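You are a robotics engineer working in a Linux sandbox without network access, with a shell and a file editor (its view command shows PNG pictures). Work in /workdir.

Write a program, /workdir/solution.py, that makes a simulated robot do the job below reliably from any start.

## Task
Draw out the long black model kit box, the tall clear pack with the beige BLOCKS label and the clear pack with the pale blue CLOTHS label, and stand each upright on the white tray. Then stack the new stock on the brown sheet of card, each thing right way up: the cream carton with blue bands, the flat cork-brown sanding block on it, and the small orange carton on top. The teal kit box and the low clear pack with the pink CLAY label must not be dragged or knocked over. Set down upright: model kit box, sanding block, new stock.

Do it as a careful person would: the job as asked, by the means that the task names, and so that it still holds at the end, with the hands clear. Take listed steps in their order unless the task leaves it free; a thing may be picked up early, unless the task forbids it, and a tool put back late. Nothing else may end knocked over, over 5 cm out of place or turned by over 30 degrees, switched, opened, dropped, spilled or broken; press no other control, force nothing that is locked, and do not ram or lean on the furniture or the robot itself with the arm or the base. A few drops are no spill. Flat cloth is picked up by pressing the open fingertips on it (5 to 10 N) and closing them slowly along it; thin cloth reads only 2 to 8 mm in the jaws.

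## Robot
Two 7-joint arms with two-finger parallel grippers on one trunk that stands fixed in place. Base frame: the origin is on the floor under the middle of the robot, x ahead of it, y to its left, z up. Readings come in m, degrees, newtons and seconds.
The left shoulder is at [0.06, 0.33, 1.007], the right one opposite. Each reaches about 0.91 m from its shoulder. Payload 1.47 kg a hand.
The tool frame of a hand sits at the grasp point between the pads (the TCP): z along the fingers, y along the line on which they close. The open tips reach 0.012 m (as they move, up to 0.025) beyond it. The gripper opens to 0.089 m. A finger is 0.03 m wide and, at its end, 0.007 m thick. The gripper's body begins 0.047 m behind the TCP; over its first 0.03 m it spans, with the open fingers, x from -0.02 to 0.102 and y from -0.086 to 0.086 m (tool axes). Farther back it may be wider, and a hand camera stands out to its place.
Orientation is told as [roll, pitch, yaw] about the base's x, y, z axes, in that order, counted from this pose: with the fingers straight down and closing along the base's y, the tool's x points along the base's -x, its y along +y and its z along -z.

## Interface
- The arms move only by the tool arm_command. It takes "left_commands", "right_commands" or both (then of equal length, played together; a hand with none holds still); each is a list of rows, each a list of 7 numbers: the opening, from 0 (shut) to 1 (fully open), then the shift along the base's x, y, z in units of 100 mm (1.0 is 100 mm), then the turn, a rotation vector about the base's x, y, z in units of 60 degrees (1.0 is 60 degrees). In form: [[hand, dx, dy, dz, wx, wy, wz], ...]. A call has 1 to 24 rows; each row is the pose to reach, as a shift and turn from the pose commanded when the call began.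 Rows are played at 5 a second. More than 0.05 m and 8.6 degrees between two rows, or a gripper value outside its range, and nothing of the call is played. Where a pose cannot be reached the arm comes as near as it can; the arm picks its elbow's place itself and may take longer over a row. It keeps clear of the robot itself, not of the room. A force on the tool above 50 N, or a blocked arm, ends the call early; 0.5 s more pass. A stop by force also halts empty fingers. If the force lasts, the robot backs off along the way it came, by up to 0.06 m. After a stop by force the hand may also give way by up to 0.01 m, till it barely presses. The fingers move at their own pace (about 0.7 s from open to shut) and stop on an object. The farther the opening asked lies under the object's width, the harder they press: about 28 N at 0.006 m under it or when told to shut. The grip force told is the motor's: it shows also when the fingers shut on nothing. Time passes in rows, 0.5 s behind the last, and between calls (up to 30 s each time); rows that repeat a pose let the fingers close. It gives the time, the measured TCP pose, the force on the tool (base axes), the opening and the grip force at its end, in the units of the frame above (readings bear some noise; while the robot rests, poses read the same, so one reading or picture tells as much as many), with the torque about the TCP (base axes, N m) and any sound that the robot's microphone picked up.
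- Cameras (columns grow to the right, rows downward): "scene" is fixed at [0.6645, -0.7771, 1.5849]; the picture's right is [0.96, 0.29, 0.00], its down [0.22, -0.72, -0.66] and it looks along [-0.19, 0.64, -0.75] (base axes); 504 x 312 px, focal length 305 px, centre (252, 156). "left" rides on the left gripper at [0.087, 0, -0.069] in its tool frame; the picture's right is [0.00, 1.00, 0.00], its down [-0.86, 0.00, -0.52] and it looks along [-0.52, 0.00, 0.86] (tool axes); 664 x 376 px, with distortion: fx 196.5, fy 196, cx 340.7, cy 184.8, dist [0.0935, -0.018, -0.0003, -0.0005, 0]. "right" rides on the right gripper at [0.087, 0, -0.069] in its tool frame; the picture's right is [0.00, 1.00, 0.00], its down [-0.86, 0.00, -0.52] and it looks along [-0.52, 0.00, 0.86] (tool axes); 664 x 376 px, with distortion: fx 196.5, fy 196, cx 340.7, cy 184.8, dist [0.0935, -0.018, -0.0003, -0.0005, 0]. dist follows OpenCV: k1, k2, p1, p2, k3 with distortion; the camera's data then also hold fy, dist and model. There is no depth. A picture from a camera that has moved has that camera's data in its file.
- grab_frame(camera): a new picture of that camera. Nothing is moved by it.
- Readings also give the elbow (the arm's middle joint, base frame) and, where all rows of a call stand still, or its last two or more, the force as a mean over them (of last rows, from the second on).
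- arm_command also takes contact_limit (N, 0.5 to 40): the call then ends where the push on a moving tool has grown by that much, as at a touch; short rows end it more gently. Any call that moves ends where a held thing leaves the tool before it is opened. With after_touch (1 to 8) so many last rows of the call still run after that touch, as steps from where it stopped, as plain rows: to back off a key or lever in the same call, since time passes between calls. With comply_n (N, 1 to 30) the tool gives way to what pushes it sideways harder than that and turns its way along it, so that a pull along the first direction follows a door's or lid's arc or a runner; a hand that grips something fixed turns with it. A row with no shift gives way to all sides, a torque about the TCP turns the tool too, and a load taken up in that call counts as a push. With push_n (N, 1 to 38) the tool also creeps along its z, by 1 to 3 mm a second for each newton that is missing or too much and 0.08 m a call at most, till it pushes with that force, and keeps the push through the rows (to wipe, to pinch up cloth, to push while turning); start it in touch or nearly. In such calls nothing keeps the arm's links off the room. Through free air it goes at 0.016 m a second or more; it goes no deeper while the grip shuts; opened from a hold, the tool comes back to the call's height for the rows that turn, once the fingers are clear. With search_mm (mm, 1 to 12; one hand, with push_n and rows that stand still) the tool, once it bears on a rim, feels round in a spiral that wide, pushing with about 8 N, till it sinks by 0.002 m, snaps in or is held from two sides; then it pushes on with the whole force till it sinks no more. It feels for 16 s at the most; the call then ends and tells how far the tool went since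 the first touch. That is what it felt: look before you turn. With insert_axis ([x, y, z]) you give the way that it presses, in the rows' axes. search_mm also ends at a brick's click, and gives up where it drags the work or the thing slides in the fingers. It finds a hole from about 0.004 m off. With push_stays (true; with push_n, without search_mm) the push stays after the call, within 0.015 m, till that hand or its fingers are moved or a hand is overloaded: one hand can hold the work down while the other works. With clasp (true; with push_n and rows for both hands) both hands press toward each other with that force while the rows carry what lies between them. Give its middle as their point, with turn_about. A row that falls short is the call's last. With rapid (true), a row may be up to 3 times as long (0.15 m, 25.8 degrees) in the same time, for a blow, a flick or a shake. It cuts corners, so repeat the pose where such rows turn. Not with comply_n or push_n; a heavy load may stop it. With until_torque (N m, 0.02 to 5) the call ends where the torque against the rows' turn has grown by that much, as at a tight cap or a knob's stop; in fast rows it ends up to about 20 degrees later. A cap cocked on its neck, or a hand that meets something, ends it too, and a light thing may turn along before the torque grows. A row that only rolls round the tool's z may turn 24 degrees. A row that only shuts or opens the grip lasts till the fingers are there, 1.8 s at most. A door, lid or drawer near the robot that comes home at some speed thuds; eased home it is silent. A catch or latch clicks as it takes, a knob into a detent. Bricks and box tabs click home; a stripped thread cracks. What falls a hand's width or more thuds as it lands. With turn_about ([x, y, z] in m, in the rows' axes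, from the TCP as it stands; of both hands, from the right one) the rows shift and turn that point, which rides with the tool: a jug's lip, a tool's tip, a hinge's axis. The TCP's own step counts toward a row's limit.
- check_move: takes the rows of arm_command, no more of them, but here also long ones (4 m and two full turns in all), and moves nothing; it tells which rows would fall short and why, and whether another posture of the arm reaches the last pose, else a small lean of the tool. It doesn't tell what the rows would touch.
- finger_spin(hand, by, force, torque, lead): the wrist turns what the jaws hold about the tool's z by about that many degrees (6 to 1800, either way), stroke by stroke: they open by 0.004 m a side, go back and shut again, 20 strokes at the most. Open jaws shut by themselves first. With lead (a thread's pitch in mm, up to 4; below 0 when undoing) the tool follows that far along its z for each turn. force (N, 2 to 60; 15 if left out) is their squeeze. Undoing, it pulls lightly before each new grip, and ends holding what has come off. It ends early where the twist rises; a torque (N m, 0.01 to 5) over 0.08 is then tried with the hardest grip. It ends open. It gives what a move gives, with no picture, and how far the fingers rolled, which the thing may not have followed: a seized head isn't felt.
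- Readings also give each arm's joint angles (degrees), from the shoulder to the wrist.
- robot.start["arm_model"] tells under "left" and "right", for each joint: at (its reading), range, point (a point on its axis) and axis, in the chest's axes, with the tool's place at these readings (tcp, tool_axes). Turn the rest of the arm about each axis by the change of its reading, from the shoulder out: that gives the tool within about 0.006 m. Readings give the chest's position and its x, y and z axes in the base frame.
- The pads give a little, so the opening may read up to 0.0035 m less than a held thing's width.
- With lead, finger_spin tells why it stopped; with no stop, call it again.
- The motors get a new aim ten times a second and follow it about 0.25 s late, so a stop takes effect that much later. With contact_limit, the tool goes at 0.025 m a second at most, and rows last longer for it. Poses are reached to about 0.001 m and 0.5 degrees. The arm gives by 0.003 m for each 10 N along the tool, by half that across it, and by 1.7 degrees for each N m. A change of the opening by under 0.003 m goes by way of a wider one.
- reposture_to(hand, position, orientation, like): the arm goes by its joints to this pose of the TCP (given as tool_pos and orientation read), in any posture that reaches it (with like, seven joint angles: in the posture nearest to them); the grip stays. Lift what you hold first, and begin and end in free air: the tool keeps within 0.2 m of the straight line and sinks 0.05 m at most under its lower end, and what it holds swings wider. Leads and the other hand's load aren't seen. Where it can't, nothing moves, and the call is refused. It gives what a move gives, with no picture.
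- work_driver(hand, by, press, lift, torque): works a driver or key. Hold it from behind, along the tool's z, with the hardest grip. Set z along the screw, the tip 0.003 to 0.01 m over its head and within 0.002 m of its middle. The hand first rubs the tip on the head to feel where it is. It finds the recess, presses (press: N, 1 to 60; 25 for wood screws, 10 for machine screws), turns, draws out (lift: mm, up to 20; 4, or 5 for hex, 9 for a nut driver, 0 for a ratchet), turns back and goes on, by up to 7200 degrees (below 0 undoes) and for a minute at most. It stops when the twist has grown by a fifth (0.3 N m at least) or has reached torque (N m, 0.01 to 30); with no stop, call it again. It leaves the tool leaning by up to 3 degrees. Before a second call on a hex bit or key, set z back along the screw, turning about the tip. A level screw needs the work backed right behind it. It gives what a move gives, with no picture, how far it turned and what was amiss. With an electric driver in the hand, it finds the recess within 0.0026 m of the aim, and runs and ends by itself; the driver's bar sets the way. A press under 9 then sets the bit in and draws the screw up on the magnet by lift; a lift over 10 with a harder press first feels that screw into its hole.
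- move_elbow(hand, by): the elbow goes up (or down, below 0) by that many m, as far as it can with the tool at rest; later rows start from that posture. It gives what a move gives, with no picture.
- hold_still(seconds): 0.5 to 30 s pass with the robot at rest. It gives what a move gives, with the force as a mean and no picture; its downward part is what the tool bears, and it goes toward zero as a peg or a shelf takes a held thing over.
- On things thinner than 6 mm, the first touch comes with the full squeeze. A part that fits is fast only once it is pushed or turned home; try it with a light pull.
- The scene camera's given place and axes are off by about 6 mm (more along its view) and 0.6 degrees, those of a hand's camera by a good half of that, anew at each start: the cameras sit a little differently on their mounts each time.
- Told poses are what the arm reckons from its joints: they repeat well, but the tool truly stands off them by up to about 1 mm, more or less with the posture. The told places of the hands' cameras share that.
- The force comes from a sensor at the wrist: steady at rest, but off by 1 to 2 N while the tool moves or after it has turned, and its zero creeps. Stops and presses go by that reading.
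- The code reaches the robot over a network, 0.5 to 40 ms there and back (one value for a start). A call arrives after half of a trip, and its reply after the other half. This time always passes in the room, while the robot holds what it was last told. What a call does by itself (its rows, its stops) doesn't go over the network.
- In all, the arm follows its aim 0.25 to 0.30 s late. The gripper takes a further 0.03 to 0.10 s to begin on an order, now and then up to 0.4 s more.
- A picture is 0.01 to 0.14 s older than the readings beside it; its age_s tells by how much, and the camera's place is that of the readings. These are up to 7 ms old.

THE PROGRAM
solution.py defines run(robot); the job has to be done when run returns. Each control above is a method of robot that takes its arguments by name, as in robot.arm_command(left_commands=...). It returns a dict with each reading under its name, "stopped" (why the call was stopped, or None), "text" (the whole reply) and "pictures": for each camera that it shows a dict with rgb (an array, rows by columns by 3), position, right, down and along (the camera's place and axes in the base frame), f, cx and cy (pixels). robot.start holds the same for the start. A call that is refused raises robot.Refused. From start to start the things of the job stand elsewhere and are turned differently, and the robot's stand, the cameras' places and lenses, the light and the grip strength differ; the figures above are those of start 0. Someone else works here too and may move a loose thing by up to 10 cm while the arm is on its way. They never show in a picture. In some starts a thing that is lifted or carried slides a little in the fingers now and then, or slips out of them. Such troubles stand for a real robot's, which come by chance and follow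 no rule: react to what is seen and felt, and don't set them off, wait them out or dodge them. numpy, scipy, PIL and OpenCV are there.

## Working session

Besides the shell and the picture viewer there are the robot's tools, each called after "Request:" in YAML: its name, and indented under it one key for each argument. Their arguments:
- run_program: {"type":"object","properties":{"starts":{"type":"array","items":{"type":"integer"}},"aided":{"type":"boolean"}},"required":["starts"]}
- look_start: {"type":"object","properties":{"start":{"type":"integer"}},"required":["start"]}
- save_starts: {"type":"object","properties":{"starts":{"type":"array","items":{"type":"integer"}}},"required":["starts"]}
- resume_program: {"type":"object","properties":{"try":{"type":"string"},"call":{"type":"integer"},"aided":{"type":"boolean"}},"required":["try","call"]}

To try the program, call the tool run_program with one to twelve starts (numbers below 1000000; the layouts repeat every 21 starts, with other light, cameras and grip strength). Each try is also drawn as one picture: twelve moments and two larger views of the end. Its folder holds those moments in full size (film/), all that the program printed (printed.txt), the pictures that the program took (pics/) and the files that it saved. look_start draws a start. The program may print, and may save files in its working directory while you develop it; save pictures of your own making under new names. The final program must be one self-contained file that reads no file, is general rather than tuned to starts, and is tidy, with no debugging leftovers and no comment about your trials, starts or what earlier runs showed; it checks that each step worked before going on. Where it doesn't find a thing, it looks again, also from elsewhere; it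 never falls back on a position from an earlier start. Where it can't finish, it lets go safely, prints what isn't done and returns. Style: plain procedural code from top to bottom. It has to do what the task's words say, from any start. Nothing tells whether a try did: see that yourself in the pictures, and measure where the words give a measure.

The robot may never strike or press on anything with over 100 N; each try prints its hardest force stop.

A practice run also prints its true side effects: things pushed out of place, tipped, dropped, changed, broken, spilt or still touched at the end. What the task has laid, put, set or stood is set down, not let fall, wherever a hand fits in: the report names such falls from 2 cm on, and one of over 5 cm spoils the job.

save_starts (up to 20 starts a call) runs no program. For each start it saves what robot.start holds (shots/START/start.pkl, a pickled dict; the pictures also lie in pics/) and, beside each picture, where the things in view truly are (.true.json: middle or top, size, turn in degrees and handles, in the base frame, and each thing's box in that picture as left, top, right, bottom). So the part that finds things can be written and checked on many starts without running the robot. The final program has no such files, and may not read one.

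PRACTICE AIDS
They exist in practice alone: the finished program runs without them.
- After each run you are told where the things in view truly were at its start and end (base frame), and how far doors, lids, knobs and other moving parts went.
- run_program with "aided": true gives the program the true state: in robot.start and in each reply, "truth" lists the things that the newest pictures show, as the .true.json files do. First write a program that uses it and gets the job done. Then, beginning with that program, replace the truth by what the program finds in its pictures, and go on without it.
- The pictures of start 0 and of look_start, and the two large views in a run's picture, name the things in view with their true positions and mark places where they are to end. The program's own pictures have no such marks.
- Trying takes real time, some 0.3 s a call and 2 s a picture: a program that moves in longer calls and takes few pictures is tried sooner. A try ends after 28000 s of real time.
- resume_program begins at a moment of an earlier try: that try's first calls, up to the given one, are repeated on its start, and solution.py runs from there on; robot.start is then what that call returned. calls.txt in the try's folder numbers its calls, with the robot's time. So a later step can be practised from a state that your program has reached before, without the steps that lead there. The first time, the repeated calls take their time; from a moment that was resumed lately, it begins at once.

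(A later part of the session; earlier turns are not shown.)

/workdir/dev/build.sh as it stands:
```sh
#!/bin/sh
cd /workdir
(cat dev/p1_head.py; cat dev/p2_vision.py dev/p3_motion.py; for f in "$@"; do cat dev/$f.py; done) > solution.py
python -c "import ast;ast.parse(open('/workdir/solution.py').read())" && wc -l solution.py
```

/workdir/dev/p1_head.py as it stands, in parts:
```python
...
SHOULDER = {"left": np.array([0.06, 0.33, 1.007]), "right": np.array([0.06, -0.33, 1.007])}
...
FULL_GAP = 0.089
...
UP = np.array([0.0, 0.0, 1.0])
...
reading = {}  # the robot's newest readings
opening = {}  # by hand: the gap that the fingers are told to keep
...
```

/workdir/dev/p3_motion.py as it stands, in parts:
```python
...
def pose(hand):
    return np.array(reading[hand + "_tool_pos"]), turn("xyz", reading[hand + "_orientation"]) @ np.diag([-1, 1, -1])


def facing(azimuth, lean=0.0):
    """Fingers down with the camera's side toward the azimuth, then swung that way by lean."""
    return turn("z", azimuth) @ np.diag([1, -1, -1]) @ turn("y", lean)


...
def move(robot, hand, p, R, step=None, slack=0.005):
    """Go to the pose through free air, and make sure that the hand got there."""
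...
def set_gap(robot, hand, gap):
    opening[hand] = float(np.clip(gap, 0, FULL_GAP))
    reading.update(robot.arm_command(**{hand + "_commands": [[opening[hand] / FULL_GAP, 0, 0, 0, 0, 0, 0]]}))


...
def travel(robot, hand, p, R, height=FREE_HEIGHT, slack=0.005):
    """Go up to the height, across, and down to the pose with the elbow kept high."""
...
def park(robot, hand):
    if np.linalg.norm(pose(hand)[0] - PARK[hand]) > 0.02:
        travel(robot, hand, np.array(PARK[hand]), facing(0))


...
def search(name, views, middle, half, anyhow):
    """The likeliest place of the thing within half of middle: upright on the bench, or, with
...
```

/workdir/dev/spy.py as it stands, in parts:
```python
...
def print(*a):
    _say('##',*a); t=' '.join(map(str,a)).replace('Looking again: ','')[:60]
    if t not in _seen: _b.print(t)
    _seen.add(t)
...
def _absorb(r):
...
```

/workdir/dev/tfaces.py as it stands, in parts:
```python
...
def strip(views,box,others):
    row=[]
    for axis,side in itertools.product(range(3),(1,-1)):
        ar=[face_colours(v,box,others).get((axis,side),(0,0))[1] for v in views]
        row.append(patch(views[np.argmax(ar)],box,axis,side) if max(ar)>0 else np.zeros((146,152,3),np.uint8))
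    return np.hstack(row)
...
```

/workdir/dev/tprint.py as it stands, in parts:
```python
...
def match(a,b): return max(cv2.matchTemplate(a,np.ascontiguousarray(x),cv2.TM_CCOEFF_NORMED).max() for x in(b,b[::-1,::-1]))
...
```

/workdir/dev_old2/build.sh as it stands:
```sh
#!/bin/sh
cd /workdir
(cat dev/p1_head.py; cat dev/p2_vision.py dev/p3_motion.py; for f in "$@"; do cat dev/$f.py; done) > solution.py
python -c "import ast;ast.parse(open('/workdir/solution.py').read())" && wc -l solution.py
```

Request:
run_program:
  starts: [134,135,136,137,139,142]
  aided: true

```text
start 134: the program ran to its end; ended at 410 s after 216 calls; force stops 0; side effects: none; picture: runs/018_start134/film.png
truly, at the start (base frame, m): model kit box middle [0.47, -0.028, 0.892], turned -90.0 degrees; drying tray middle [0.51, -0.361, 0.806], turned 0.0 degrees; sanding block pack middle [0.455, -0.096, 0.859], turned -90.0 degrees; cloth pack middle [0.465, -0.156, 0.844], turned -90.0 degrees; putty box middle [0.377, 0.21, 0.838], turned -95.0 degrees; cardboard sheet middle [0.5, -0.05, 0.802], turned 0.0 degrees; sanding block middle [0.554, 0.189, 0.815], turned -10.0 degrees; sanding sponge pack middle [0.432, 0.406, 0.822], turned 25.0 degrees; model kit box middle [0.53, 0.055, 0.894], turned -90.0 degrees; clay pack middle [0.47, -0.215, 0.823], turned 0.0 degrees; printed cockpit middle [0.72, 0.16, 0.814], turned -70.0 degrees; printed turret middle [0.72, 0.24, 0.817], turned -70.0 degrees; steel parts tray middle [0.72, 0.2, 0.81], turned -88.0 degrees; cockpit print middle [0.74, -0.08, 0.918], turned -90.0 degrees; turret print middle [0.74, -0.018, 0.921], turned -90.0 degrees; loaded build plate middle [0.74, -0.05, 0.856], turned -90.0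 degrees
truly, at the end (base frame, m): model kit box middle [0.507, -0.422, 0.892], turned -90.0 degrees; drying tray middle [0.51, -0.361, 0.806], turned 0.0 degrees; sanding block pack middle [0.582, -0.287, 0.859], turned -90.0 degrees; cloth pack middle [0.44, -0.309, 0.844], turned 0.0 degrees; putty box middle [0.466, -0.09, 0.842], turned -180.0 degrees; cardboard sheet middle [0.499, -0.051, 0.802], turned 0.0 degrees; sanding block middle [0.467, -0.09, 0.895], turned 0.0 degrees; sanding sponge pack middle [0.465, -0.09, 0.932], turned 90.0 degrees; model kit box middle [0.531, 0.057, 0.894], turned -92.0 degrees; clay pack middle [0.47, -0.216, 0.823], turned 0.0 degrees; support raft middle [0.4, -0.6, 0.812], turned -90.0 degrees; printed hull middle [0.5, -0.65, 0.815], turned -90.0 degrees; printed cockpit middle [0.67, 0.42, 0.812], turned -90.0 degrees; printed collar middle [0.67, 0.51, 0.813], turned -50.0 degrees
truly, parts that move: curing chamber door turns from 0 (shut) to 115 (open) degrees: 0 at the start, 0 to 0 on the way, 0 at the end
the black kit box slipped out of the fingers
the CLOTHS pack slipped out of the fingers
the orange carton slipped out of the fingers
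The job is done.
EV DROP3:black:[0.443, -0.027, 0.892]:tilt0 black^0/0 slide:black:-163 blocks~6mm@grasp blocks thud@110 DROP2:cloths:[0.455, -0.131, 0.844]:tilt0 cloths^0/0 thud@183 DROP2:orange:[0.429, 0.407, 0.822]:tilt0 orange^0/0 slide:orange:-238 | calls 216 real 783

start 135: the program ran to its end; ended at 169 s after 75 calls; force stops 0; side effects: kit tender tipped; kit tender is still touched; kit tender was dropped, not set down; model kit box was let fall 12 cm into its place; picture: runs/018_start135/film.png
truly, at the start (base frame, m): model kit box middle [0.52, -0.028, 0.892], turned -90.0 degrees; drying tray middle [0.56, -0.361, 0.806], turned 0.0 degrees; sanding block pack middle [0.505, -0.096, 0.859], turned -90.0 degrees; cloth pack middle [0.515, -0.156, 0.844], turned -90.0 degrees; putty box middle [0.461, 0.197, 0.838], turned -40.0 degrees; cardboard sheet middle [0.55, -0.05, 0.802], turned 0.0 degrees; sanding block middle [0.628, 0.191, 0.815], turned 98.0 degrees; sanding sponge pack middle [0.514, 0.403, 0.822], turned 123.0 degrees; model kit box middle [0.58, 0.055, 0.894], turned -90.0 degrees; clay pack middle [0.52, -0.215, 0.823], turned 0.0 degrees; printed turret middle [0.77, 0.24, 0.817], turned -70.0 degrees; printed cockpit middle [0.77, 0.16, 0.814], turned -70.0 degrees; steel parts tray middle [0.77, 0.2, 0.81], turned -88.0 degrees; printed cockpit middle [0.72, 0.42, 0.812], turned -90.0 degrees
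truly, at the end (base frame, m): model kit box middle [0.286, -0.029, 0.824], turned -90.0 degrees; drying tray middle [0.56, -0.361, 0.806], turned 0.0 degrees; sanding block pack middle [0.505, -0.096, 0.859], turned -90.0 degrees; cloth pack middle [0.515, -0.156, 0.844], turned -90.0 degrees; putty box middle [0.461, 0.197, 0.838], turned -40.0 degrees; cardboard sheet middle [0.55, -0.05, 0.802], turned 0.0 degrees; sanding block middle [0.628, 0.191, 0.815], turned 98.0 degrees; sanding sponge pack middle [0.514, 0.403, 0.822], turned 123.0 degrees; model kit box middle [0.58, 0.055, 0.894], turned -90.0 degrees; clay pack middle [0.52, -0.215, 0.823], turned 0.0 degrees; support raft middle [0.45, -0.6, 0.812], turned -90.0 degrees; printed hull middle [0.55, -0.65, 0.815], turned -90.0 degrees
truly, parts that move: curing chamber door turns from 0 (shut) to 115 (open) degrees: 0 at the start, 0 to 0 on the way, 0 at the end
the black kit box slipped out of the fingers
Not found: the black kit box
Not done: the black kit box on the tray; the BLOCKS pack on 
EV DROP1:black:[0.286, -0.03, 0.824]:tilt43 | calls 75 real 379

start 136: the program ran to its end; ended at 434 s after 234 calls; force stops 0; side effects: none; picture: runs/018_start136/film.png
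truly, at the start (base frame, m): model kit box middle [0.47, 0.022, 0.892], turned -90.0 degrees; drying tray middle [0.51, -0.311, 0.806], turned 0.0 degrees; sanding block pack middle [0.455, -0.046, 0.859], turned -90.0 degrees; cloth pack middle [0.465, -0.106, 0.844], turned -90.0 degrees; putty box middle [0.437, 0.28, 0.838], turned -58.0 degrees; cardboard sheet middle [0.5, 0.0, 0.802], turned 0.0 degrees; sanding block middle [0.558, 0.241, 0.815], turned -84.0 degrees; sanding sponge pack middle [0.463, 0.434, 0.822], turned -33.0 degrees; model kit box middle [0.53, 0.105, 0.894], turned -90.0 degrees; clay pack middle [0.47, -0.165, 0.823], turned 0.0 degrees; printed cockpit middle [0.72, 0.21, 0.814], turned -70.0 degrees; printed turret middle [0.72, 0.29, 0.817], turned -70.0 degrees; steel parts tray middle [0.72, 0.25, 0.81], turned -88.0 degrees; turret print middle [0.74, 0.032, 0.921], turned -90.0 degrees; printed cockpit middle [0.67, 0.47, 0.812], turned -90.0 degrees; cockpit print middle [0.74, -0.03, 0.918], turned -90.0 degrees
truly, at the end (base frame, m): model kit box middle [0.509, -0.376, 0.892], turned -90.0 degrees; drying tray middle [0.51, -0.311, 0.806], turned 0.0 degrees; sanding block pack middle [0.579, -0.242, 0.859], turned -90.0 degrees; cloth pack middle [0.439, -0.239, 0.844], turned -90.0 degrees; putty box middle [0.469, -0.039, 0.842], turned 0.0 degrees; cardboard sheet middle [0.501, 0.0, 0.802], turned 0.0 degrees; sanding block middle [0.467, -0.038, 0.895], turned 179.0 degrees; sanding sponge pack middle [0.467, -0.039, 0.932], turned -90.0 degrees; model kit box middle [0.531, 0.105, 0.894], turned -90.0 degrees; clay pack middle [0.47, -0.166, 0.823], turned 0.0 degrees; support raft middle [0.4, -0.55,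 0.812], turned -90.0 degrees; printed hull middle [0.5, -0.6, 0.815], turned -90.0 degrees; printed cockpit middle [0.67, 0.47, 0.812], turned -90.0 degrees; masking tape middle [0.64, -0.575, 0.809], turned -90.0 degrees
truly, parts that move: curing chamber door turns from 0 (shut) to 115 (open) degrees: 0 at the start, 0 to 0 on the way, 0 at the end
the black kit box slipped out of the fingers
the BLOCKS pack is not where it was
the BLOCKS pack slipped out of the fingers
the cream carton slipped out of the fingers
The job is done.
EV DROP2:black:[0.411, 0.02, 0.892]:tilt0 black^0/0 slide:black:-62 DROP2:blocks:[0.455, -0.031, 0.859]:tilt0 blocks^0/0 thud@161 DROP2:cream:[0.448, 0.264, 0.838]:tilt0 cream^0/0 slide:cream:-237 slide:cream:17 slide:orange:6 | calls 234 real 747

start 137: the program ran to its end; ended at 373 s after 201 calls; force stops 0; side effects: none; picture: runs/018_start137/film.png
truly, at the start (base frame, m): model kit box middle [0.57, -0.028, 0.892], turned -90.0 degrees; drying tray middle [0.61, -0.361, 0.806], turned 0.0 degrees; sanding block pack middle [0.555, -0.096, 0.859], turned -90.0 degrees; cloth pack middle [0.565, -0.156, 0.844], turned -90.0 degrees; putty box middle [0.537, 0.184, 0.838], turned 11.0 degrees; cardboard sheet middle [0.6, -0.05, 0.802], turned 0.0 degrees; sanding block middle [0.684, 0.274, 0.815], turned 67.0 degrees; sanding sponge pack middle [0.59, 0.469, 0.822], turned 121.0 degrees; model kit box middle [0.63, 0.055, 0.894], turned -90.0 degrees; clay pack middle [0.57, -0.215, 0.823], turned 0.0 degrees
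truly, at the end (base frame, m): model kit box middle [0.61, -0.423, 0.892], turned -90.0 degrees; drying tray middle [0.61, -0.361, 0.806], turned 0.0 degrees; sanding block pack middle [0.679, -0.29, 0.859], turned -90.0 degrees; cloth pack middle [0.538, -0.287, 0.844], turned -90.0 degrees; putty box middle [0.567, -0.087, 0.842], turned 0.0 degrees; cardboard sheet middle [0.6, -0.05, 0.802], turned 0.0 degrees; sanding block middle [0.566, -0.087, 0.895], turned 0.0 degrees; sanding sponge pack middle [0.568, -0.086, 0.932], turned 90.0 degrees; model kit box middle [0.631, 0.057, 0.894], turned -90.0 degrees; clay pack middle [0.57, -0.215, 0.823], turned 0.0 degrees; support raft middle [0.5, -0.6, 0.812], turned -90.0 degrees; printed hull middle [0.6, -0.65, 0.815], turned -90.0 degrees
truly, parts that move: curing chamber door turns from 0 (shut) to 115 (open) degrees: 0 at the start, 0 to 0 on the way, 0 at the end
the black kit box slipped out of the fingers
the BLOCKS pack slipped out of the fingers
the orange carton slipped out of the fingers
The job is done.
EV DROP1:black:[0.483, -0.026, 0.892]:tilt0 black^0/0 thud@75 DROP2:blocks:[0.556, -0.08, 0.859]:tilt0 blocks^0/0 cream~6mm@grasp cream thud@168 DROP2:orange:[0.588, 0.469, 0.822]:tilt0 orange^0/0 slide:orange:-238 | calls 201 real 625

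start 139: the program ran to its end; ended at 232 s after 95 calls; force stops 0; side effects: kit tender tipped; clay pack was pushed out of place; white tray was pushed out of place; kit tender is still touched; model kit box was let fall 4 cm into its place; picture: runs/018_start139/film.png
truly, at the start (base frame, m): model kit box middle [0.47, -0.028, 0.892], turned -90.0 degrees; drying tray middle [0.51, -0.361, 0.806], turned 0.0 degrees; sanding block pack middle [0.455, -0.096, 0.859], turned -90.0 degrees; cloth pack middle [0.465, -0.156, 0.844], turned -90.0 degrees; putty box middle [0.399, 0.196, 0.838], turned -102.0 degrees; cardboard sheet middle [0.5, -0.05, 0.802], turned 0.0 degrees; sanding block middle [0.57, 0.283, 0.815], turned 3.0 degrees; sanding sponge pack middle [0.42, 0.499, 0.822], turned -136.0 degrees; model kit box middle [0.53, 0.055, 0.894], turned -90.0 degrees; clay pack middle [0.47, -0.215, 0.823], turned 0.0 degrees; printed turret middle [0.72, 0.24, 0.817], turned -70.0 degrees; printed cockpit middle [0.72, 0.16, 0.814], turned -70.0 degrees; steel parts tray middle [0.72, 0.2, 0.81], turned -88.0 degrees; printed cockpit middle [0.67, 0.42, 0.812], turned -90.0 degrees; turret print middle [0.74, -0.018, 0.921], turned -90.0 degrees; cockpit print middle [0.74, -0.08, 0.918], turned -90.0 degrees
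truly, at the end (base frame, m): model kit box middle [0.297, -0.32, 0.879], turned -81.0 degrees; drying tray middle [0.534, -0.462, 0.806], turned 5.0 degrees; sanding block pack middle [0.558, -0.194, 0.859], turned -86.0 degrees; cloth pack middle [0.526, -0.263, 0.84], turned -85.0 degrees; putty box middle [0.414, 0.264, 0.838], turned -102.0 degrees; cardboard sheet middle [0.5, -0.05, 0.802], turned 0.0 degrees; sanding block middle [0.57, 0.283, 0.815], turned 3.0 degrees; sanding sponge pack middle [0.42, 0.499, 0.822], turned -136.0 degrees; model kit box middle [0.521, 0.099, 0.894], turned -109.0 degrees; clay pack middle [0.501, -0.322, 0.82], turned 5.0 degrees; support raft middle [0.403, -0.617, 0.812], turned -84.0 degrees; printed hull middle [0.5, -0.65, 0.815], turned -90.0 degrees; printed cockpit middle [0.67, 0.42, 0.812], turned -90.0 degrees; printed collar middle [0.67, 0.51, 0.813], turned -50.0 degrees
truly, parts that move: curing chamber door turns from 0 (shut) to 115 (open) degrees: 0 at the start, 0 to 0 on the way, 0 at the end
the black kit box slipped out of the fingers
stopped in row 7 (right hand): the held thing left the tool;
Not found: the black kit box, the BLOCKS pack
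Not done: the black kit box on the tray; the BLOCKS pack on 
EV DROP1:black:[0.264, -0.029, 0.853]:tilt35 black~44mm@review black~102mm@review cream~70mm@review teal~70mm@review black~160mm@review blocks~11mm@review cloths~6mm@review teal~28mm@review black~198mm@review tray~95mm@review blocks~132mm@review cloths~104mm@review clay~98mm@review black~229mm@ tray~9mm@ cloths~16mm@ clay~9mm@ black~192mm@ cloths^90/0 | calls 95 real 578

start 142: the program ran to its end; ended at 403 s after 218 calls; force stops 0; side effects: none; picture: runs/018_start142/film.png
truly, at the start (base frame, m): model kit box middle [0.52, 0.022, 0.892], turned -90.0 degrees; drying tray middle [0.56, -0.311, 0.806], turned 0.0 degrees; sanding block pack middle [0.653, -0.095, 0.859], turned -11.0 degrees; cloth pack middle [0.472, -0.073, 0.844], turned -79.0 degrees; putty box middle [0.448, 0.354, 0.838], turned -147.0 degrees; cardboard sheet middle [0.55, 0.0, 0.802], turned 0.0 degrees; sanding block middle [0.617, 0.311, 0.815], turned -122.0 degrees; sanding sponge pack middle [0.431, 0.545, 0.822], turned 30.0 degrees; model kit box middle [0.58, 0.105, 0.894], turned -90.0 degrees; clay pack middle [0.52, -0.166, 0.823], turned 0.0 degrees
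truly, at the end (base frame, m): model kit box middle [0.56, -0.376, 0.892], turned -90.0 degrees; drying tray middle [0.56, -0.311, 0.806], turned 0.0 degrees; sanding block pack middle [0.631, -0.243, 0.859], turned -90.0 degrees; cloth pack middle [0.488, -0.262, 0.844], turned 0.0 degrees; putty box middle [0.515, -0.04, 0.842], turned 180.0 degrees; cardboard sheet middle [0.55, 0.0, 0.802], turned 0.0 degrees; sanding block middle [0.515, -0.039, 0.895], turned 180.0 degrees; sanding sponge pack middle [0.513, -0.039, 0.932], turned 90.0 degrees; model kit box middle [0.58, 0.105, 0.894], turned -90.0 degrees; clay pack middle [0.52, -0.166, 0.823], turned 0.0 degrees; support raft middle [0.45, -0.55, 0.812], turned -90.0 degrees; printed hull middle [0.55, -0.6, 0.815], turned -90.0 degrees
truly, parts that move: curing chamber door turns from 0 (shut) to 115 (open) degrees: 0 at the start, 0 to 0 on the way, 0 at the end; kitchen scale tare button slides from 0 (shut) to 2 (open) mm: -0 at the start, -0 to -0 on the way, -0 at the end
the black kit box slipped out of the fingers
the BLOCKS pack slipped out of the fingers
the sanding block slipped out of the fingers
The job is done.
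EV DROP2:black:[0.486, 0.02, 0.892]:tilt0 black^0/0 slide:black:-62 DROP2:blocks:[0.654, -0.095, 0.859]:tilt0 blocks^0/0 slide:blocks:-156 slide:blocks:7 thud@165 DROP2:cork:[0.62, 0.309, 0.815]:tilt0 cork^0/0 slide:cork:-238 | calls 218 real 745
```

```bash
cd /workdir; python - <<'E'
import glob,re
for f in sorted(glob.glob('runs/0*/log.txt')):
    L=open(f).read().split('\n'); o=[]
    for i,l in enumerate(L):
        if l.strip()=='draw_out':
            m=[x for x in L[i+1:i+5] if ' F ' in x][-1:]; 
            if m: 
                g=re.search(r'F \[.*?\] \[(.*?)\] g \S+ (\S+)',m[0]); o.append((g[1].split(', ')[1],g[2]))
            break
    print(f[5:-8].replace('start',''),*[f'{a}/{b}' for a,b in o],end='; ')
print()
for f in sorted(glob.glob('runs/0*/log.txt')):
    last={}
    for l in open(f):
        m=re.match(r'\s+T (\w+) (\[.*?\]) (\S+) (\S+) inhand (\[.*?\]) est (\[.*?\])',l)
        if m:
            n=m[1]; ih=eval(m[5]); est=eval(m[6]); prev=last.get((n,m[6]),est); last[n,m[6]]=ih
            if 4<ih[2]-prev[2]<55 or (1<int(m[4])<80 and ih[2]<110): print(f[5:-8],n,'z',eval(m[2])[2],'tilt',m[4],[a-b for a,b in zip(ih,prev)],'off',est[0])
E
```

```text
005_1; 005_11; 005_14; 005_16; 005_19; 005_2; 005_4; 005_7; 005_8; 006_14; 006_2; 006_35; 007_48 0.43/25.3; 007_56 0.43/25.7; 008_48; 008_69; 009_42 0.24/23.8; 009_43 0.26/23.8; 009_44 0.4/22.3; 009_45 0.04/24.4; 009_46 0.42/25.1; 009_47 0.06/25.7; 009_49 0.42/24.8; 009_50 0.21/23.2; 009_51 0.12/23.8; 009_53 0.35/23.1; 009_57 0.0/22.6; 009_58 0.36/25.2; 010_14 0.18/25.4; 010_19 0.33/19.5; 010_42 -0.09/24.4; 010_49 0.26/25.1; 010_60 0.41/25.0; 010_61 -0.01/27.2; 011_63 0.29/26.0; 011_64 0.21/26.3; 011_65 0.1/25.4; 011_66 0.41/26.0; 011_67 0.42/25.2; 011_68 0.41/25.2; 011_70 0.1/23.8; 011_71 0.22/24.7; 011_72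 0.41/24.9; 011_73 -0.03/24.0; 011_74 0.19/25.5; 011_75 0.31/24.8; 012_76 0.4/26.1; 012_77 0.09/22.1; 012_78 0.27/25.0; 012_79 0.44/20.7; 012_80 0.3/25.6; 012_81 0.38/25.7; 012_82 -0.01/24.2; 012_83 0.39/25.1; 012_84 0.02/25.5; 012_85 0.37/25.1; 012_86 0.28/26.2; 012_87 0.18/24.8; 013_77 0.4/22.9; 013_79 0.41/22.0; 013_81 0.11/25.4; 013_84 0.29/25.3; 013_86 0.22/25.6; 013_87 0.37/25.7; 015_100 0.07/24.4; 015_101 0.3/25.0; 015_102 0.4/25.4; 015_103 0.38/25.0; 015_104 0.37/25.7; 015_105 0.1/19.3; 015_106 0.22/24.7; 015_107 0.27/25.8; 015_108 0.29/24.0; 015_109 0.48/25.2; 015_110 0.32/20.4; 015_111 0.21/26.5; 017_124 0.32/25.4; 017_125 0.38/25.2; 017_127 0.08/24.4; 017_129 0.39/25.2; 017_130 0.27/24.1; 017_131 0.36/21.8; 017_218 0.41/25.2; 017_227 0.3/25.3; 018_134 0.11/25.1; 018_135 0.41/24.6; 018_136 0.4/22.9; 018_137 0.0/25.2; 018_139 0.18/25.9; 018_142 0.36/25.0; 
007_start48 cloths z 1.111 tilt 18 [0.0, 0.0, 0.0] off -0.0
007_start48 cloths z 1.11 tilt 18 [1.0, 0.0, 0.0] off -0.0
007_start48 cloths z 1.111 tilt 18 [-1.0, -0.0, 0.0] off -0.0
007_start48 cream z 1.109 tilt 18 [-1.0, 0.0, 0.0] off -0.0
007_start48 cream z 1.108 tilt 18 [0.0, 0.0, 0.0] off -0.0
007_start48 cream z 1.109 tilt 18 [1.0, 0.0, 0.0] off -0.0
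007_start56 cloths z 1.113 tilt 18 [0.0, 1.0, 0.0] off -1.0
007_start56 cloths z 1.112 tilt 18 [0.0, 0.0, 0.0] off -1.0
007_start56 cloths z 1.113 tilt 18 [0.0, -1.0, 0.0] off -1.0
007_start56 cream z 1.108 tilt 18 [-1.0, 0.0, 1.0] off -0.0
007_start56 cream z 1.108 tilt 18 [0.0, -1.0, 0.0] off -0.0
007_start56 cream z 1.108 tilt 18 [1.0, 1.0, 0.0] off -0.0
007_start56 orange z 1.042 tilt 9 [0.0, 1.0, 0.0] off -0.0
009_start42 blocks z 0.967 tilt 1 [2.0, 0.0, 8.0] off 1.0
009_start42 cream z 1.038 tilt 3 [1.0, 0.0, 20.0] off -0.0
009_start42 cream z 1.037 tilt 3 [0.0, 0.0, 0.0] off -0.0
009_start42 cream z 0.852 tilt 3 [-1.0, 0.0, 0.0] off -0.0
009_start42 cream z 0.845 tilt 3 [1.0, 1.0, 1.0] off -0.0
009_start42 cream z 1.079 tilt 5 [0.0, -1.0, 0.0] off -0.0
009_start42 cream z 1.088 tilt 17 [1.0, 0.0, 0.0] off -0.0
009_start42 cream z 1.089 tilt 17 [-1.0, 1.0, 0.0] off -0.0
009_start42 cream z 1.089 tilt 17 [-1.0, -1.0, 0.0] off -0.0
009_start42 cream z 0.978 tilt 2 [0.0, 1.0, 5.0] off -0.0
009_start42 cream z 1.074 tilt 6 [0.0, -1.0, -1.0] off -0.0
009_start42 cream z 1.086 tilt 17 [0.0, 1.0, 0.0] off -0.0
009_start42 cream z 1.083 tilt 17 [-1.0, 0.0, 3.0] off -0.0
009_start42 cream z 1.082 tilt 16 [0.0, -1.0, 0.0] off -0.0
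009_start42 cream z 0.976 tilt 2 [0.0, 1.0, 0.0] off -0.0
009_start42 cream z 1.07 tilt 5 [0.0, -1.0, 0.0] off -0.0
009_start42 cream z 1.082 tilt 17 [0.0, 0.0, 1.0] off -0.0
009_start42 cream z 1.077 tilt 16 [-2.0, 1.0, 4.0] off -0.0
009_start42 cream z 1.076 tilt 15 [0.0, 0.0, 0.0] off -0.0
009_start42 cream z 0.971 tilt 2 [0.0, 0.0, 0.0] off -0.0
009_start42 cream z 1.066 tilt 6 [0.0, 0.0, 0.0] off -0.0
009_start42 cream z 1.077 tilt 18 [2.0, 1.0, 1.0] off -0.0
009_start42 cream z 1.071 tilt 17 [-4.0, -1.0, 5.0] off -0.0
009_start42 cream z 1.072 tilt 17 [0.0, -0.0, -1.0] off -0.0
009_start42 cream z 1.075 tilt 5 [0.0, 1.0, 1.0] off -0.0
009_start42 cream z 1.084 tilt 19 [1.0, 0.0, 0.0] off -0.0
009_start42 cream z 1.085 tilt 18 [0.0, -1.0, 0.0] off -0.0
009_start42 cream z 1.085 tilt 18 [-1.0, -0.0, -1.0] off -0.0
009_start42 cream z 1.074 tilt 6 [0.0, 0.0, 0.0] off -0.0
009_start42 cream z 1.085 tilt 18 [0.0, -0.0, 0.0] off -0.0
009_start42 cream z 1.08 tilt 18 [-1.0, 0.0, 5.0] off -0.0
009_start42 cream z 1.08 tilt 18 [0.0, 0.0, 0.0] off -0.0
009_start42 cream z 0.971 tilt 1 [0.0, 1.0, 5.0] off -0.0
009_start42 cream z 1.065 tilt 6 [0.0, 0.0, 1.0] off -0.0
009_start42 cream z 1.075 tilt 18 [0.0, 1.0, 0.0] off -0.0
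009_start42 cream z 1.075 tilt 18 [-1.0, 0.0, 0.0] off -0.0
009_start42 cream z 1.076 tilt 18 [0.0, -1.0, -1.0] off -0.0
009_start42 cream z 1.067 tilt 6 [0.0, -1.0, 0.0] off -0.0
009_start42 cream z 1.071 tilt 18 [-1.0, 1.0, 5.0] off -0.0
009_start42 cream z 1.072 tilt 18 [0.0, 0.0, 0.0] off -0.0
009_start42 cream z 1.071 tilt 18 [-1.0, -1.0, 1.0] off -0.0
009_start42 cream z 0.98 tilt 18 [1.0, 1.0, 0.0] off -0.0
009_start42 cream z 0.889 tilt 18 [-1.0, -1.0, 0.0] off -0.0
009_start42 cream z 0.837 tilt 18 [0.0, 0.0, -1.0] off -0.0
009_start49 cream z 1.058 tilt 9 [-1.0, 0.0, 0.0] off -0.0
009_start49 cork z 1.034 tilt 6 [0.0, -1.0, 1.0] off 0.0
009_start49 orange z 1.042 tilt 5 [-2.0, -1.0, 1.0] off 0.0
009_start49 orange z 1.043 tilt 6 [1.0, 1.0, -1.0] off 0.0
009_start53 cream z 1.042 tilt 0 [-2.0, -1.0, 16.0] off -0.0
009_start53 cream z 1.042 tilt 8 [0.0, 1.0, 0.0] off -0.0
009_start53 cork z 1.034 tilt 6 [0.0, -1.0, 1.0] off 0.0
009_start53 orange z 1.039 tilt 6 [-1.0, -0.0, 2.0] off -0.0
010_start14 cork z 1.039 tilt 0 [0.0, 0.0, 6.0] off -1.0
010_start14 cork z 0.918 tilt 1 [0.0, 0.0, 6.0] off -1.0
010_start14 orange z 1.054 tilt 12 [0.0, -1.0, 0.0] off 15.0
010_start14 orange z 1.061 tilt 12 [0.0, 0.0, 0.0] off 15.0
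010_start19 cream z 1.022 tilt 3 [0.0, 0.0, 46.0] off -1.0
010_start19 cream z 1.07 tilt 3 [1.0, -1.0, 0.0] off -2.0
010_start19 cream z 1.068 tilt 2 [0.0, 1.0, 0.0] off -2.0
010_start42 black z 0.892 tilt 1 [7.0, 2.0, 6.0] off 117.0
010_start42 black z 1.049 tilt 4 [-3.0, 0.0, 6.0] off 25.0
010_start42 black z 0.927 tilt 4 [0.0, 1.0, 0.0] off 25.0
010_start42 blocks z 0.978 tilt 0 [0.0, 0.0, 7.0] off -0.0
010_start42 cream z 1.068 tilt 3 [1.0, 0.0, 0.0] off -0.0
010_start49 cream z 1.068 tilt 9 [0.0, -0.0, 0.0] off 0.0
010_start49 cork z 1.044 tilt 9 [1.0, 1.0, 0.0] off -0.0
010_start49 orange z 1.052 tilt 9 [0.0, -0.0, 0.0] off 0.0
010_start60 cream z 1.068 tilt 3 [0.0, 0.0, 0.0] off -0.0
010_start60 cork z 1.045 tilt 2 [1.0, 1.0, 0.0] off 0.0
010_start60 orange z 1.053 tilt 3 [0.0, 0.0, 0.0] off -0.0
010_start61 black z 0.892 tilt 0 [8.0, 0.0, 5.0] off 117.0
010_start61 cloths z 1.108 tilt 18 [0.0, 1.0, 0.0] off -0.0
010_start61 cloths z 1.11 tilt 18 [0.0, 0.0, -1.0] off -0.0
010_start61 cloths z 1.11 tilt 18 [0.0, -1.0, 0.0] off -0.0
010_start61 orange z 1.047 tilt 0 [0.0, 0.0, 6.0] off 0.0
011_start63 cream z 1.069 tilt 3 [-1.0, 0.0, -1.0] off 0.0
011_start65 cloths z 1.109 tilt 18 [0.0, 0.0, 0.0] off -0.0
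011_start65 cloths z 1.111 tilt 18 [-1.0, -0.0, -1.0] off -0.0
011_start65 cloths z 1.111 tilt 18 [1.0, 0.0, 1.0] off -0.0
011_start68 blocks z 0.884 tilt 1 [-1.0, -0.0, 7.0] off 0.0
011_start68 cream z 1.051 tilt 4 [-1.0, 1.0, 17.0] off -0.0
011_start68 cream z 1.071 tilt 3 [1.0, -0.0, 0.0] off -1.0
011_start70 black z 1.045 tilt 2 [-4.0, 1.0, 2.0] off 33.0
011_start70 black z 1.052 tilt 2 [-4.0, 1.0, -4.0] off 33.0
011_start70 cream z 1.062 tilt 9 [0.0, -0.0, 6.0] off 0.0
011_start70 cork z 1.041 tilt 0 [1.0, -0.0, 5.0] off 0.0
011_start70 cork z 1.04 tilt 8 [-1.0, 0.0, 0.0] off 0.0
011_start70 orange z 1.053 tilt 9 [1.0, 1.0, 0.0] off -0.0
011_start71 cloths z 1.111 tilt 18 [0.0, 0.0, -1.0] off -0.0
011_start71 cloths z 1.11 tilt 18 [-1.0, -0.0, 1.0] off -0.0
011_start71 cloths z 1.111 tilt 18 [1.0, 0.0, -1.0] off -0.0
011_start72 black z 1.042 tilt 2 [-2.0, 0.0, 6.0] off 26.0
011_start72 black z 0.921 tilt 2 [0.0, -0.0, 0.0] off 26.0
011_start72 cream z 1.062 tilt 0 [-1.0, 1.0, 6.0] off 0.0
011_start72 cream z 1.068 tilt 3 [0.0, 0.0, 0.0] off -2.0
011_start72 cork z 1.034 tilt 0 [1.0, 0.0, 10.0] off -0.0
011_start73 cloths z 1.111 tilt 18 [0.0, -0.0, 0.0] off -0.0
011_start73 cloths z 1.112 tilt 18 [0.0, 0.0, 1.0] off -0.0
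011_start73 cloths z 1.111 tilt 18 [-1.0, -0.0, 0.0] off -0.0
011_start74 cream z 1.068 tilt 9 [0.0, 0.0, -1.0] off -0.0
011_start74 cork z 1.038 tilt 10 [-1.0, -1.0, 8.0] off -0.0
011_start74 orange z 1.049 tilt 9 [0.0, 0.0, 4.0] off 0.0
012_start78 black z 1.043 tilt 2 [-2.0, 0.0, 4.0] off 33.0
012_start80 blocks z 0.978 tilt 0 [1.0, -0.0, 6.0] off 0.0
012_start82 black z 1.045 tilt 3 [-2.0, -0.0, 2.0] off 32.0
012_start82 black z 1.057 tilt 3 [-2.0, -1.0, -9.0] off 32.0
012_start82 black z 1.058 tilt 2 [-1.0, 1.0, -1.0] off 32.0
012_start82 black z 0.936 tilt 2 [0.0, 0.0, 1.0] off 32.0
012_start82 cloths z 0.993 tilt 0 [1.0, 1.0, 6.0] off -0.0
012_start85 cream z 1.064 tilt 0 [1.0, -1.0, 5.0] off -0.0
012_start85 cork z 1.0 tilt 0 [7.0, -119.0, 46.0] off -0.0
012_start85 cork z 1.04 tilt 0 [-1.0, 0.0, 5.0] off 0.0
012_start85 orange z 1.051 tilt 6 [0.0, 1.0, -1.0] off -21.0
012_start86 black z 1.23 tilt 18 [-1.0, 0.0, -1.0] off 26.0
012_start86 black z 1.23 tilt 19 [1.0, 0.0, 0.0] off 26.0
012_start86 black z 1.231 tilt 18 [-1.0, 1.0, 0.0] off 26.0
012_start86 black z 1.28 tilt 16 [0.0, -1.0, 1.0] off 14.0
012_start86 black z 1.293 tilt 18 [0.0, 1.0, 0.0] off 14.0
012_start86 black z 1.292 tilt 19 [0.0, 0.0, 0.0] off 14.0
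012_start86 black z 1.293 tilt 18 [1.0, -1.0, 0.0] off 14.0
012_start86 black z 1.281 tilt 16 [0.0, -1.0, 0.0] off 14.0
012_start86 black z 1.293 tilt 18 [0.0, 0.0, 0.0] off 14.0
012_start86 black z 1.293 tilt 18 [0.0, 0.0, 0.0] off 14.0
012_start86 black z 1.292 tilt 18 [1.0, 1.0, 0.0] off 14.0
012_start86 black z 1.281 tilt 16 [0.0, -1.0, 0.0] off 14.0
012_start86 black z 1.293 tilt 18 [-1.0, 0.0, 0.0] off 14.0
012_start86 black z 1.292 tilt 18 [0.0, 1.0, 0.0] off 14.0
012_start86 black z 1.293 tilt 18 [1.0, 0.0, 0.0] off 14.0
012_start86 black z 1.28 tilt 15 [1.0, 0.0, 1.0] off 14.0
012_start86 black z 1.293 tilt 18 [-1.0, 1.0, 0.0] off 14.0
012_start86 black z 1.293 tilt 18 [1.0, -1.0, 0.0] off 14.0
012_start86 black z 1.292 tilt 18 [0.0, 1.0, 0.0] off 14.0
012_start86 black z 1.28 tilt 15 [0.0, -1.0, 0.0] off 14.0
012_start86 black z 1.294 tilt 18 [-1.0, 1.0, 0.0] off 14.0
012_start86 black z 1.293 tilt 18 [0.0, 0.0, -1.0] off 14.0
012_start86 black z 1.293 tilt 18 [1.0, 0.0, 0.0] off 14.0
012_start86 black z 1.281 tilt 16 [-1.0, 0.0, 0.0] off 14.0
012_start86 black z 1.293 tilt 18 [0.0, 0.0, 0.0] off 14.0
012_start86 black z 1.293 tilt 18 [0.0, 0.0, 0.0] off 14.0
012_start86 black z 1.293 tilt 18 [1.0, -0.0, 0.0] off 14.0
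013_start77 blocks z 0.992 tilt 3 [1.0, 0.0, 0.0] off -0.0
013_start77 cloths z 1.03 tilt 14 [-2.0, 1.0, 0.0] off 7.0
013_start77 cloths z 1.032 tilt 9 [1.0, 0.0, 1.0] off 7.0
013_start79 cream z 1.042 tilt 24 [0.0, -2.0, 1.0] off -10.0
013_start79 cork z 1.0 tilt 0 [46.0, -104.0, 54.0] off -0.0
013_start84 cream z 1.023 tilt 0 [-15.0, -122.0, 45.0] off 0.0
013_start84 cream z 1.076 tilt 3 [-1.0, 0.0, 0.0] off 0.0
013_start84 cork z 0.817 tilt 1 [-1.0, 0.0, 7.0] off -0.0
013_start84 cork z 1.0 tilt 0 [46.0, -104.0, 46.0] off -0.0
013_start84 cork z 1.045 tilt 1 [0.0, 0.0, 8.0] off 0.0
015_start100 black z 1.052 tilt 3 [-5.0, 1.0, 2.0] off 32.0
015_start100 black z 1.048 tilt 5 [-2.0, -1.0, 5.0] off 32.0
015_start100 black z 0.937 tilt 5 [0.0, -0.0, 0.0] off 32.0
015_start100 blocks z 1.014 tilt 6 [0.0, -0.0, 0.0] off -0.0
015_start100 cream z 1.063 tilt 0 [0.0, -1.0, 13.0] off -0.0
015_start100 cream z 1.057 tilt 0 [-1.0, 0.0, 6.0] off -0.0
015_start100 cork z 1.048 tilt 1 [-1.0, 0.0, 5.0] off -0.0
015_start100 orange z 1.05 tilt 1 [0.0, 0.0, 6.0] off 0.0
015_start101 black z 1.047 tilt 3 [-3.0, -0.0, 8.0] off 26.0
015_start101 black z 1.043 tilt 4 [-2.0, 0.0, 4.0] off 26.0
015_start101 black z 0.933 tilt 4 [0.0, 0.0, 0.0] off 26.0
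015_start101 blocks z 0.907 tilt 0 [0.0, 0.0, 5.0] off -0.0
015_start101 cork z 0.943 tilt 0 [0.0, 0.0, 5.0] off -0.0
015_start102 cream z 1.076 tilt 3 [-1.0, 1.0, 0.0] off 0.0
015_start102 cork z 1.053 tilt 3 [0.0, -0.0, 0.0] off -0.0
015_start102 orange z 1.06 tilt 3 [0.0, -1.0, -1.0] off -0.0
015_start104 cream z 1.076 tilt 3 [0.0, 0.0, 0.0] off -1.0
015_start105 cream z 1.077 tilt 3 [0.0, 0.0, 0.0] off -1.0
015_start108 black z 1.052 tilt 2 [-3.0, 0.0, 4.0] off 32.0
015_start108 black z 0.941 tilt 2 [-1.0, -1.0, -1.0] off 32.0
015_start108 cream z 1.053 tilt 1 [0.0, -0.0, 23.0] off 0.0
015_start110 black z 1.009 tilt 1 [-11.0, 0.0, 46.0] off 26.0
015_start110 blocks z 0.987 tilt 0 [0.0, 1.0, 5.0] off -0.0
017_start124 cream z 1.07 tilt 1 [-1.0, 0.0, 6.0] off -0.0
017_start124 orange z 1.054 tilt 0 [1.0, -0.0, 7.0] off -0.0
017_start125 cloths z 1.01 tilt 0 [0.0, 0.0, 6.0] off -1.0
017_start125 cloths z 1.003 tilt 0 [-1.0, 0.0, 7.0] off -1.0
017_start125 cream z 1.076 tilt 3 [0.0, -0.0, -1.0] off 1.0
018_start134 black z 0.955 tilt 2 [-3.0, 0.0, 1.0] off 33.0
018_start134 black z 0.956 tilt 2 [0.0, 1.0, 0.0] off 33.0
018_start134 black z 1.06 tilt 2 [0.0, 0.0, 0.0] off 33.0
018_start134 black z 1.059 tilt 2 [0.0, 0.0, 0.0] off 33.0
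018_start134 black z 0.944 tilt 2 [0.0, 0.0, 0.0] off 33.0
018_start134 blocks z 0.994 tilt 5 [0.0, -0.0, 1.0] off 0.0
018_start134 blocks z 0.912 tilt 5 [-1.0, 0.0, -1.0] off 0.0
018_start134 blocks z 0.862 tilt 4 [0.0, 1.0, 0.0] off 0.0
018_start136 cream z 1.059 tilt 2 [0.0, -1.0, 17.0] off -0.0
018_start136 cream z 1.058 tilt 2 [0.0, 0.0, 0.0] off -0.0
018_start136 cream z 0.873 tilt 3 [0.0, -0.0, 5.0] off -0.0
018_start136 cream z 0.845 tilt 3 [0.0, 0.0, -1.0] off -0.0
018_start136 orange z 1.055 tilt 1 [0.0, 0.0, 6.0] off -0.0
018_start137 cream z 1.075 tilt 9 [0.0, 0.0, 0.0] off 1.0
018_start137 cork z 1.053 tilt 9 [-1.0, 1.0, -1.0] off 0.0
018_start137 orange z 1.061 tilt 9 [0.0, 0.0, 0.0] off -1.0
018_start142 black z 1.051 tilt 5 [-3.0, 0.0, 5.0] off 33.0
018_start142 black z 1.047 tilt 7 [-2.0, 0.0, 4.0] off 33.0
018_start142 black z 0.936 tilt 7 [0.0, 0.0, 0.0] off 33.0
018_start142 blocks z 1.008 tilt 1 [0.0, -1.0, 7.0] off -0.0
018_start142 orange z 1.057 tilt 2 [0.0, 1.0, 3.0] off -1.0
018_start142 orange z 1.057 tilt 2 [0.0, -2.0, 0.0] off -1.0
018_start142 orange z 0.982 tilt 2 [0.0, 1.0, 0.0] off -1.0
```

```bash
cd /workdir; cat > dev/x_fall.py <<'E'

def _run(robot):
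    reading.update(robot.start); h='right'
    for hand in SHOULDER: opening[hand]=FULL_GAP
    park(robot,'left'); travel(robot,h,np.array([.45,-.05,1.12]),facing(0))
    _absorb(robot.r.grab_frame(camera='scene'))
    x0=_T['black']['p'][0]; R=facing(0); out=[]
    def grip(x):
        y=_T['black']['p'][1]; opening[h]=FULL_GAP
        travel(robot,h,np.array([x,y,1.02]),R); move(robot,h,np.array([x,y,.946]),R,.01); set_gap(robot,h,.0745); set_gap(robot,h,0); return pose(h)[0]
    for d,tilt in itertools.product((.05,.06,.07,.078,.087),(0,6)):
        b=_T['black']['p']; p=grip(min(b[0]-.117,x0-.117)); s=np.array([x0-d-b[0],0,0])
        move(robot,h,p+.003*UP,R); move(robot,h,p+.003*UP+s,R,.008); move(robot,h,p+s,R); set_gap(robot,h,FULL_GAP)
        p=grip(x0-.119); move(robot,h,p+.07*UP,facing(0,-tilt)); a=_T['black']['p'][0]
        set_gap(robot,h,.085); move(robot,h,p+.15*UP,R); move(robot,h,p+.15*UP,R)
        _b.print(d,tilt,'held',round(a-x0,3),'ends',round(_T['black']['p'][0]-x0,3),_T['black']['tilt'])
        if _T['black']['tilt']>3: break
E
dev/build.sh spy x_fall
```

```text
1446 solution.py
```

Request:
run_program:
  starts: [135,137]
  aided: true

```text
start 135: the program ran to its end; ended at 62 s after 44 calls; force stops 0; side effects: kit tender is still touched; kit tender was dropped, not set down; model kit box was let fall 11 cm into its place; picture: runs/019_start135/film.png
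truly, at the start (base frame, m): model kit box middle [0.52, -0.028, 0.892], turned -90.0 degrees; drying tray middle [0.56, -0.361, 0.806], turned 0.0 degrees; sanding block pack middle [0.505, -0.096, 0.859], turned -90.0 degrees; cloth pack middle [0.515, -0.156, 0.844], turned -90.0 degrees; putty box middle [0.461, 0.197, 0.838], turned -40.0 degrees; cardboard sheet middle [0.55, -0.05, 0.802], turned 0.0 degrees; sanding block middle [0.628, 0.191, 0.815], turned 98.0 degrees; sanding sponge pack middle [0.514, 0.403, 0.822], turned 123.0 degrees; model kit box middle [0.58, 0.055, 0.894], turned -90.0 degrees; clay pack middle [0.52, -0.215, 0.823], turned 0.0 degrees; printed turret middle [0.77, 0.24, 0.817], turned -70.0 degrees; printed cockpit middle [0.77, 0.16, 0.814], turned -70.0 degrees; steel parts tray middle [0.77, 0.2, 0.81], turned -88.0 degrees; printed cockpit middle [0.72, 0.42, 0.812], turned -90.0 degrees
truly, at the end (base frame, m): model kit box middle [0.281, -0.025, 0.828], turned -90.0 degrees; drying tray middle [0.56, -0.361, 0.806], turned 0.0 degrees; sanding block pack middle [0.505, -0.098, 0.859], turned -91.0 degrees; cloth pack middle [0.515, -0.156, 0.844], turned -90.0 degrees; putty box middle [0.461, 0.197, 0.838], turned -40.0 degrees; cardboard sheet middle [0.551, -0.05, 0.802], turned 0.0 degrees; sanding block middle [0.628, 0.191, 0.815], turned 98.0 degrees; sanding sponge pack middle [0.514, 0.403, 0.822], turned 123.0 degrees; model kit box middle [0.58, 0.056, 0.894], turned -91.0 degrees; clay pack middle [0.52, -0.216, 0.823], turned 0.0 degrees; turret print middle [0.79, -0.018, 0.921], turned -90.0 degrees; cockpit print middle [0.79, -0.08, 0.918], turned -90.0 degrees; loaded build plate middle [0.79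, -0.05, 0.856], turned -90.0 degrees
0.05 0 held -0.053 ends -0.073 0
0.05 6 held -0.056 ends -0.239 36
EV black~49mm@ black~65mm@ black~68mm@ black~22mm@ black~62mm@ black~222mm@ | calls 43 real 96

start 137: the program ran to its end; ended at 62 s after 43 calls; force stops 0; side effects: kit tender tipped; kit tender on the floor; kit tender is still touched; kit tender was dropped, not set down; picture: runs/019_start137/film.png
truly, at the start (base frame, m): model kit box middle [0.57, -0.028, 0.892], turned -90.0 degrees; drying tray middle [0.61, -0.361, 0.806], turned 0.0 degrees; sanding block pack middle [0.555, -0.096, 0.859], turned -90.0 degrees; cloth pack middle [0.565, -0.156, 0.844], turned -90.0 degrees; putty box middle [0.537, 0.184, 0.838], turned 11.0 degrees; cardboard sheet middle [0.6, -0.05, 0.802], turned 0.0 degrees; sanding block middle [0.684, 0.274, 0.815], turned 67.0 degrees; sanding sponge pack middle [0.59, 0.469, 0.822], turned 121.0 degrees; model kit box middle [0.63, 0.055, 0.894], turned -90.0 degrees; clay pack middle [0.57, -0.215, 0.823], turned 0.0 degrees
truly, at the end (base frame, m): model kit box middle [0.279, -0.04, 0.155], turned -95.0 degrees; drying tray middle [0.61, -0.361, 0.806], turned 0.0 degrees; sanding block pack middle [0.555, -0.096, 0.859], turned -90.0 degrees; cloth pack middle [0.565, -0.156, 0.844], turned -90.0 degrees; putty box middle [0.537, 0.184, 0.838], turned 11.0 degrees; cardboard sheet middle [0.601, -0.05, 0.802], turned 0.0 degrees; sanding block middle [0.684, 0.274, 0.815], turned 67.0 degrees; sanding sponge pack middle [0.59, 0.469, 0.822], turned 121.0 degrees; model kit box middle [0.63, 0.056, 0.894], turned -91.0 degrees; clay pack middle [0.57, -0.216, 0.823], turned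 0.0 degrees; turret print middle [0.84, -0.018, 0.921], turned -90.0 degrees; cockpit print middle [0.84, -0.08, 0.918], turned -90.0 degrees; loaded build plate middle [0.84, -0.05, 0.856], turned -90.0 degrees
0.05 0 held -0.051 ends -0.073 0
0.05 6 held -0.059 ends -0.291 147
EV black~49mm@ black~68mm@ black~71mm@ black~24mm@ black~60mm@ black~245mm@ thud@41 black~641mm@ | calls 42 real 97
```

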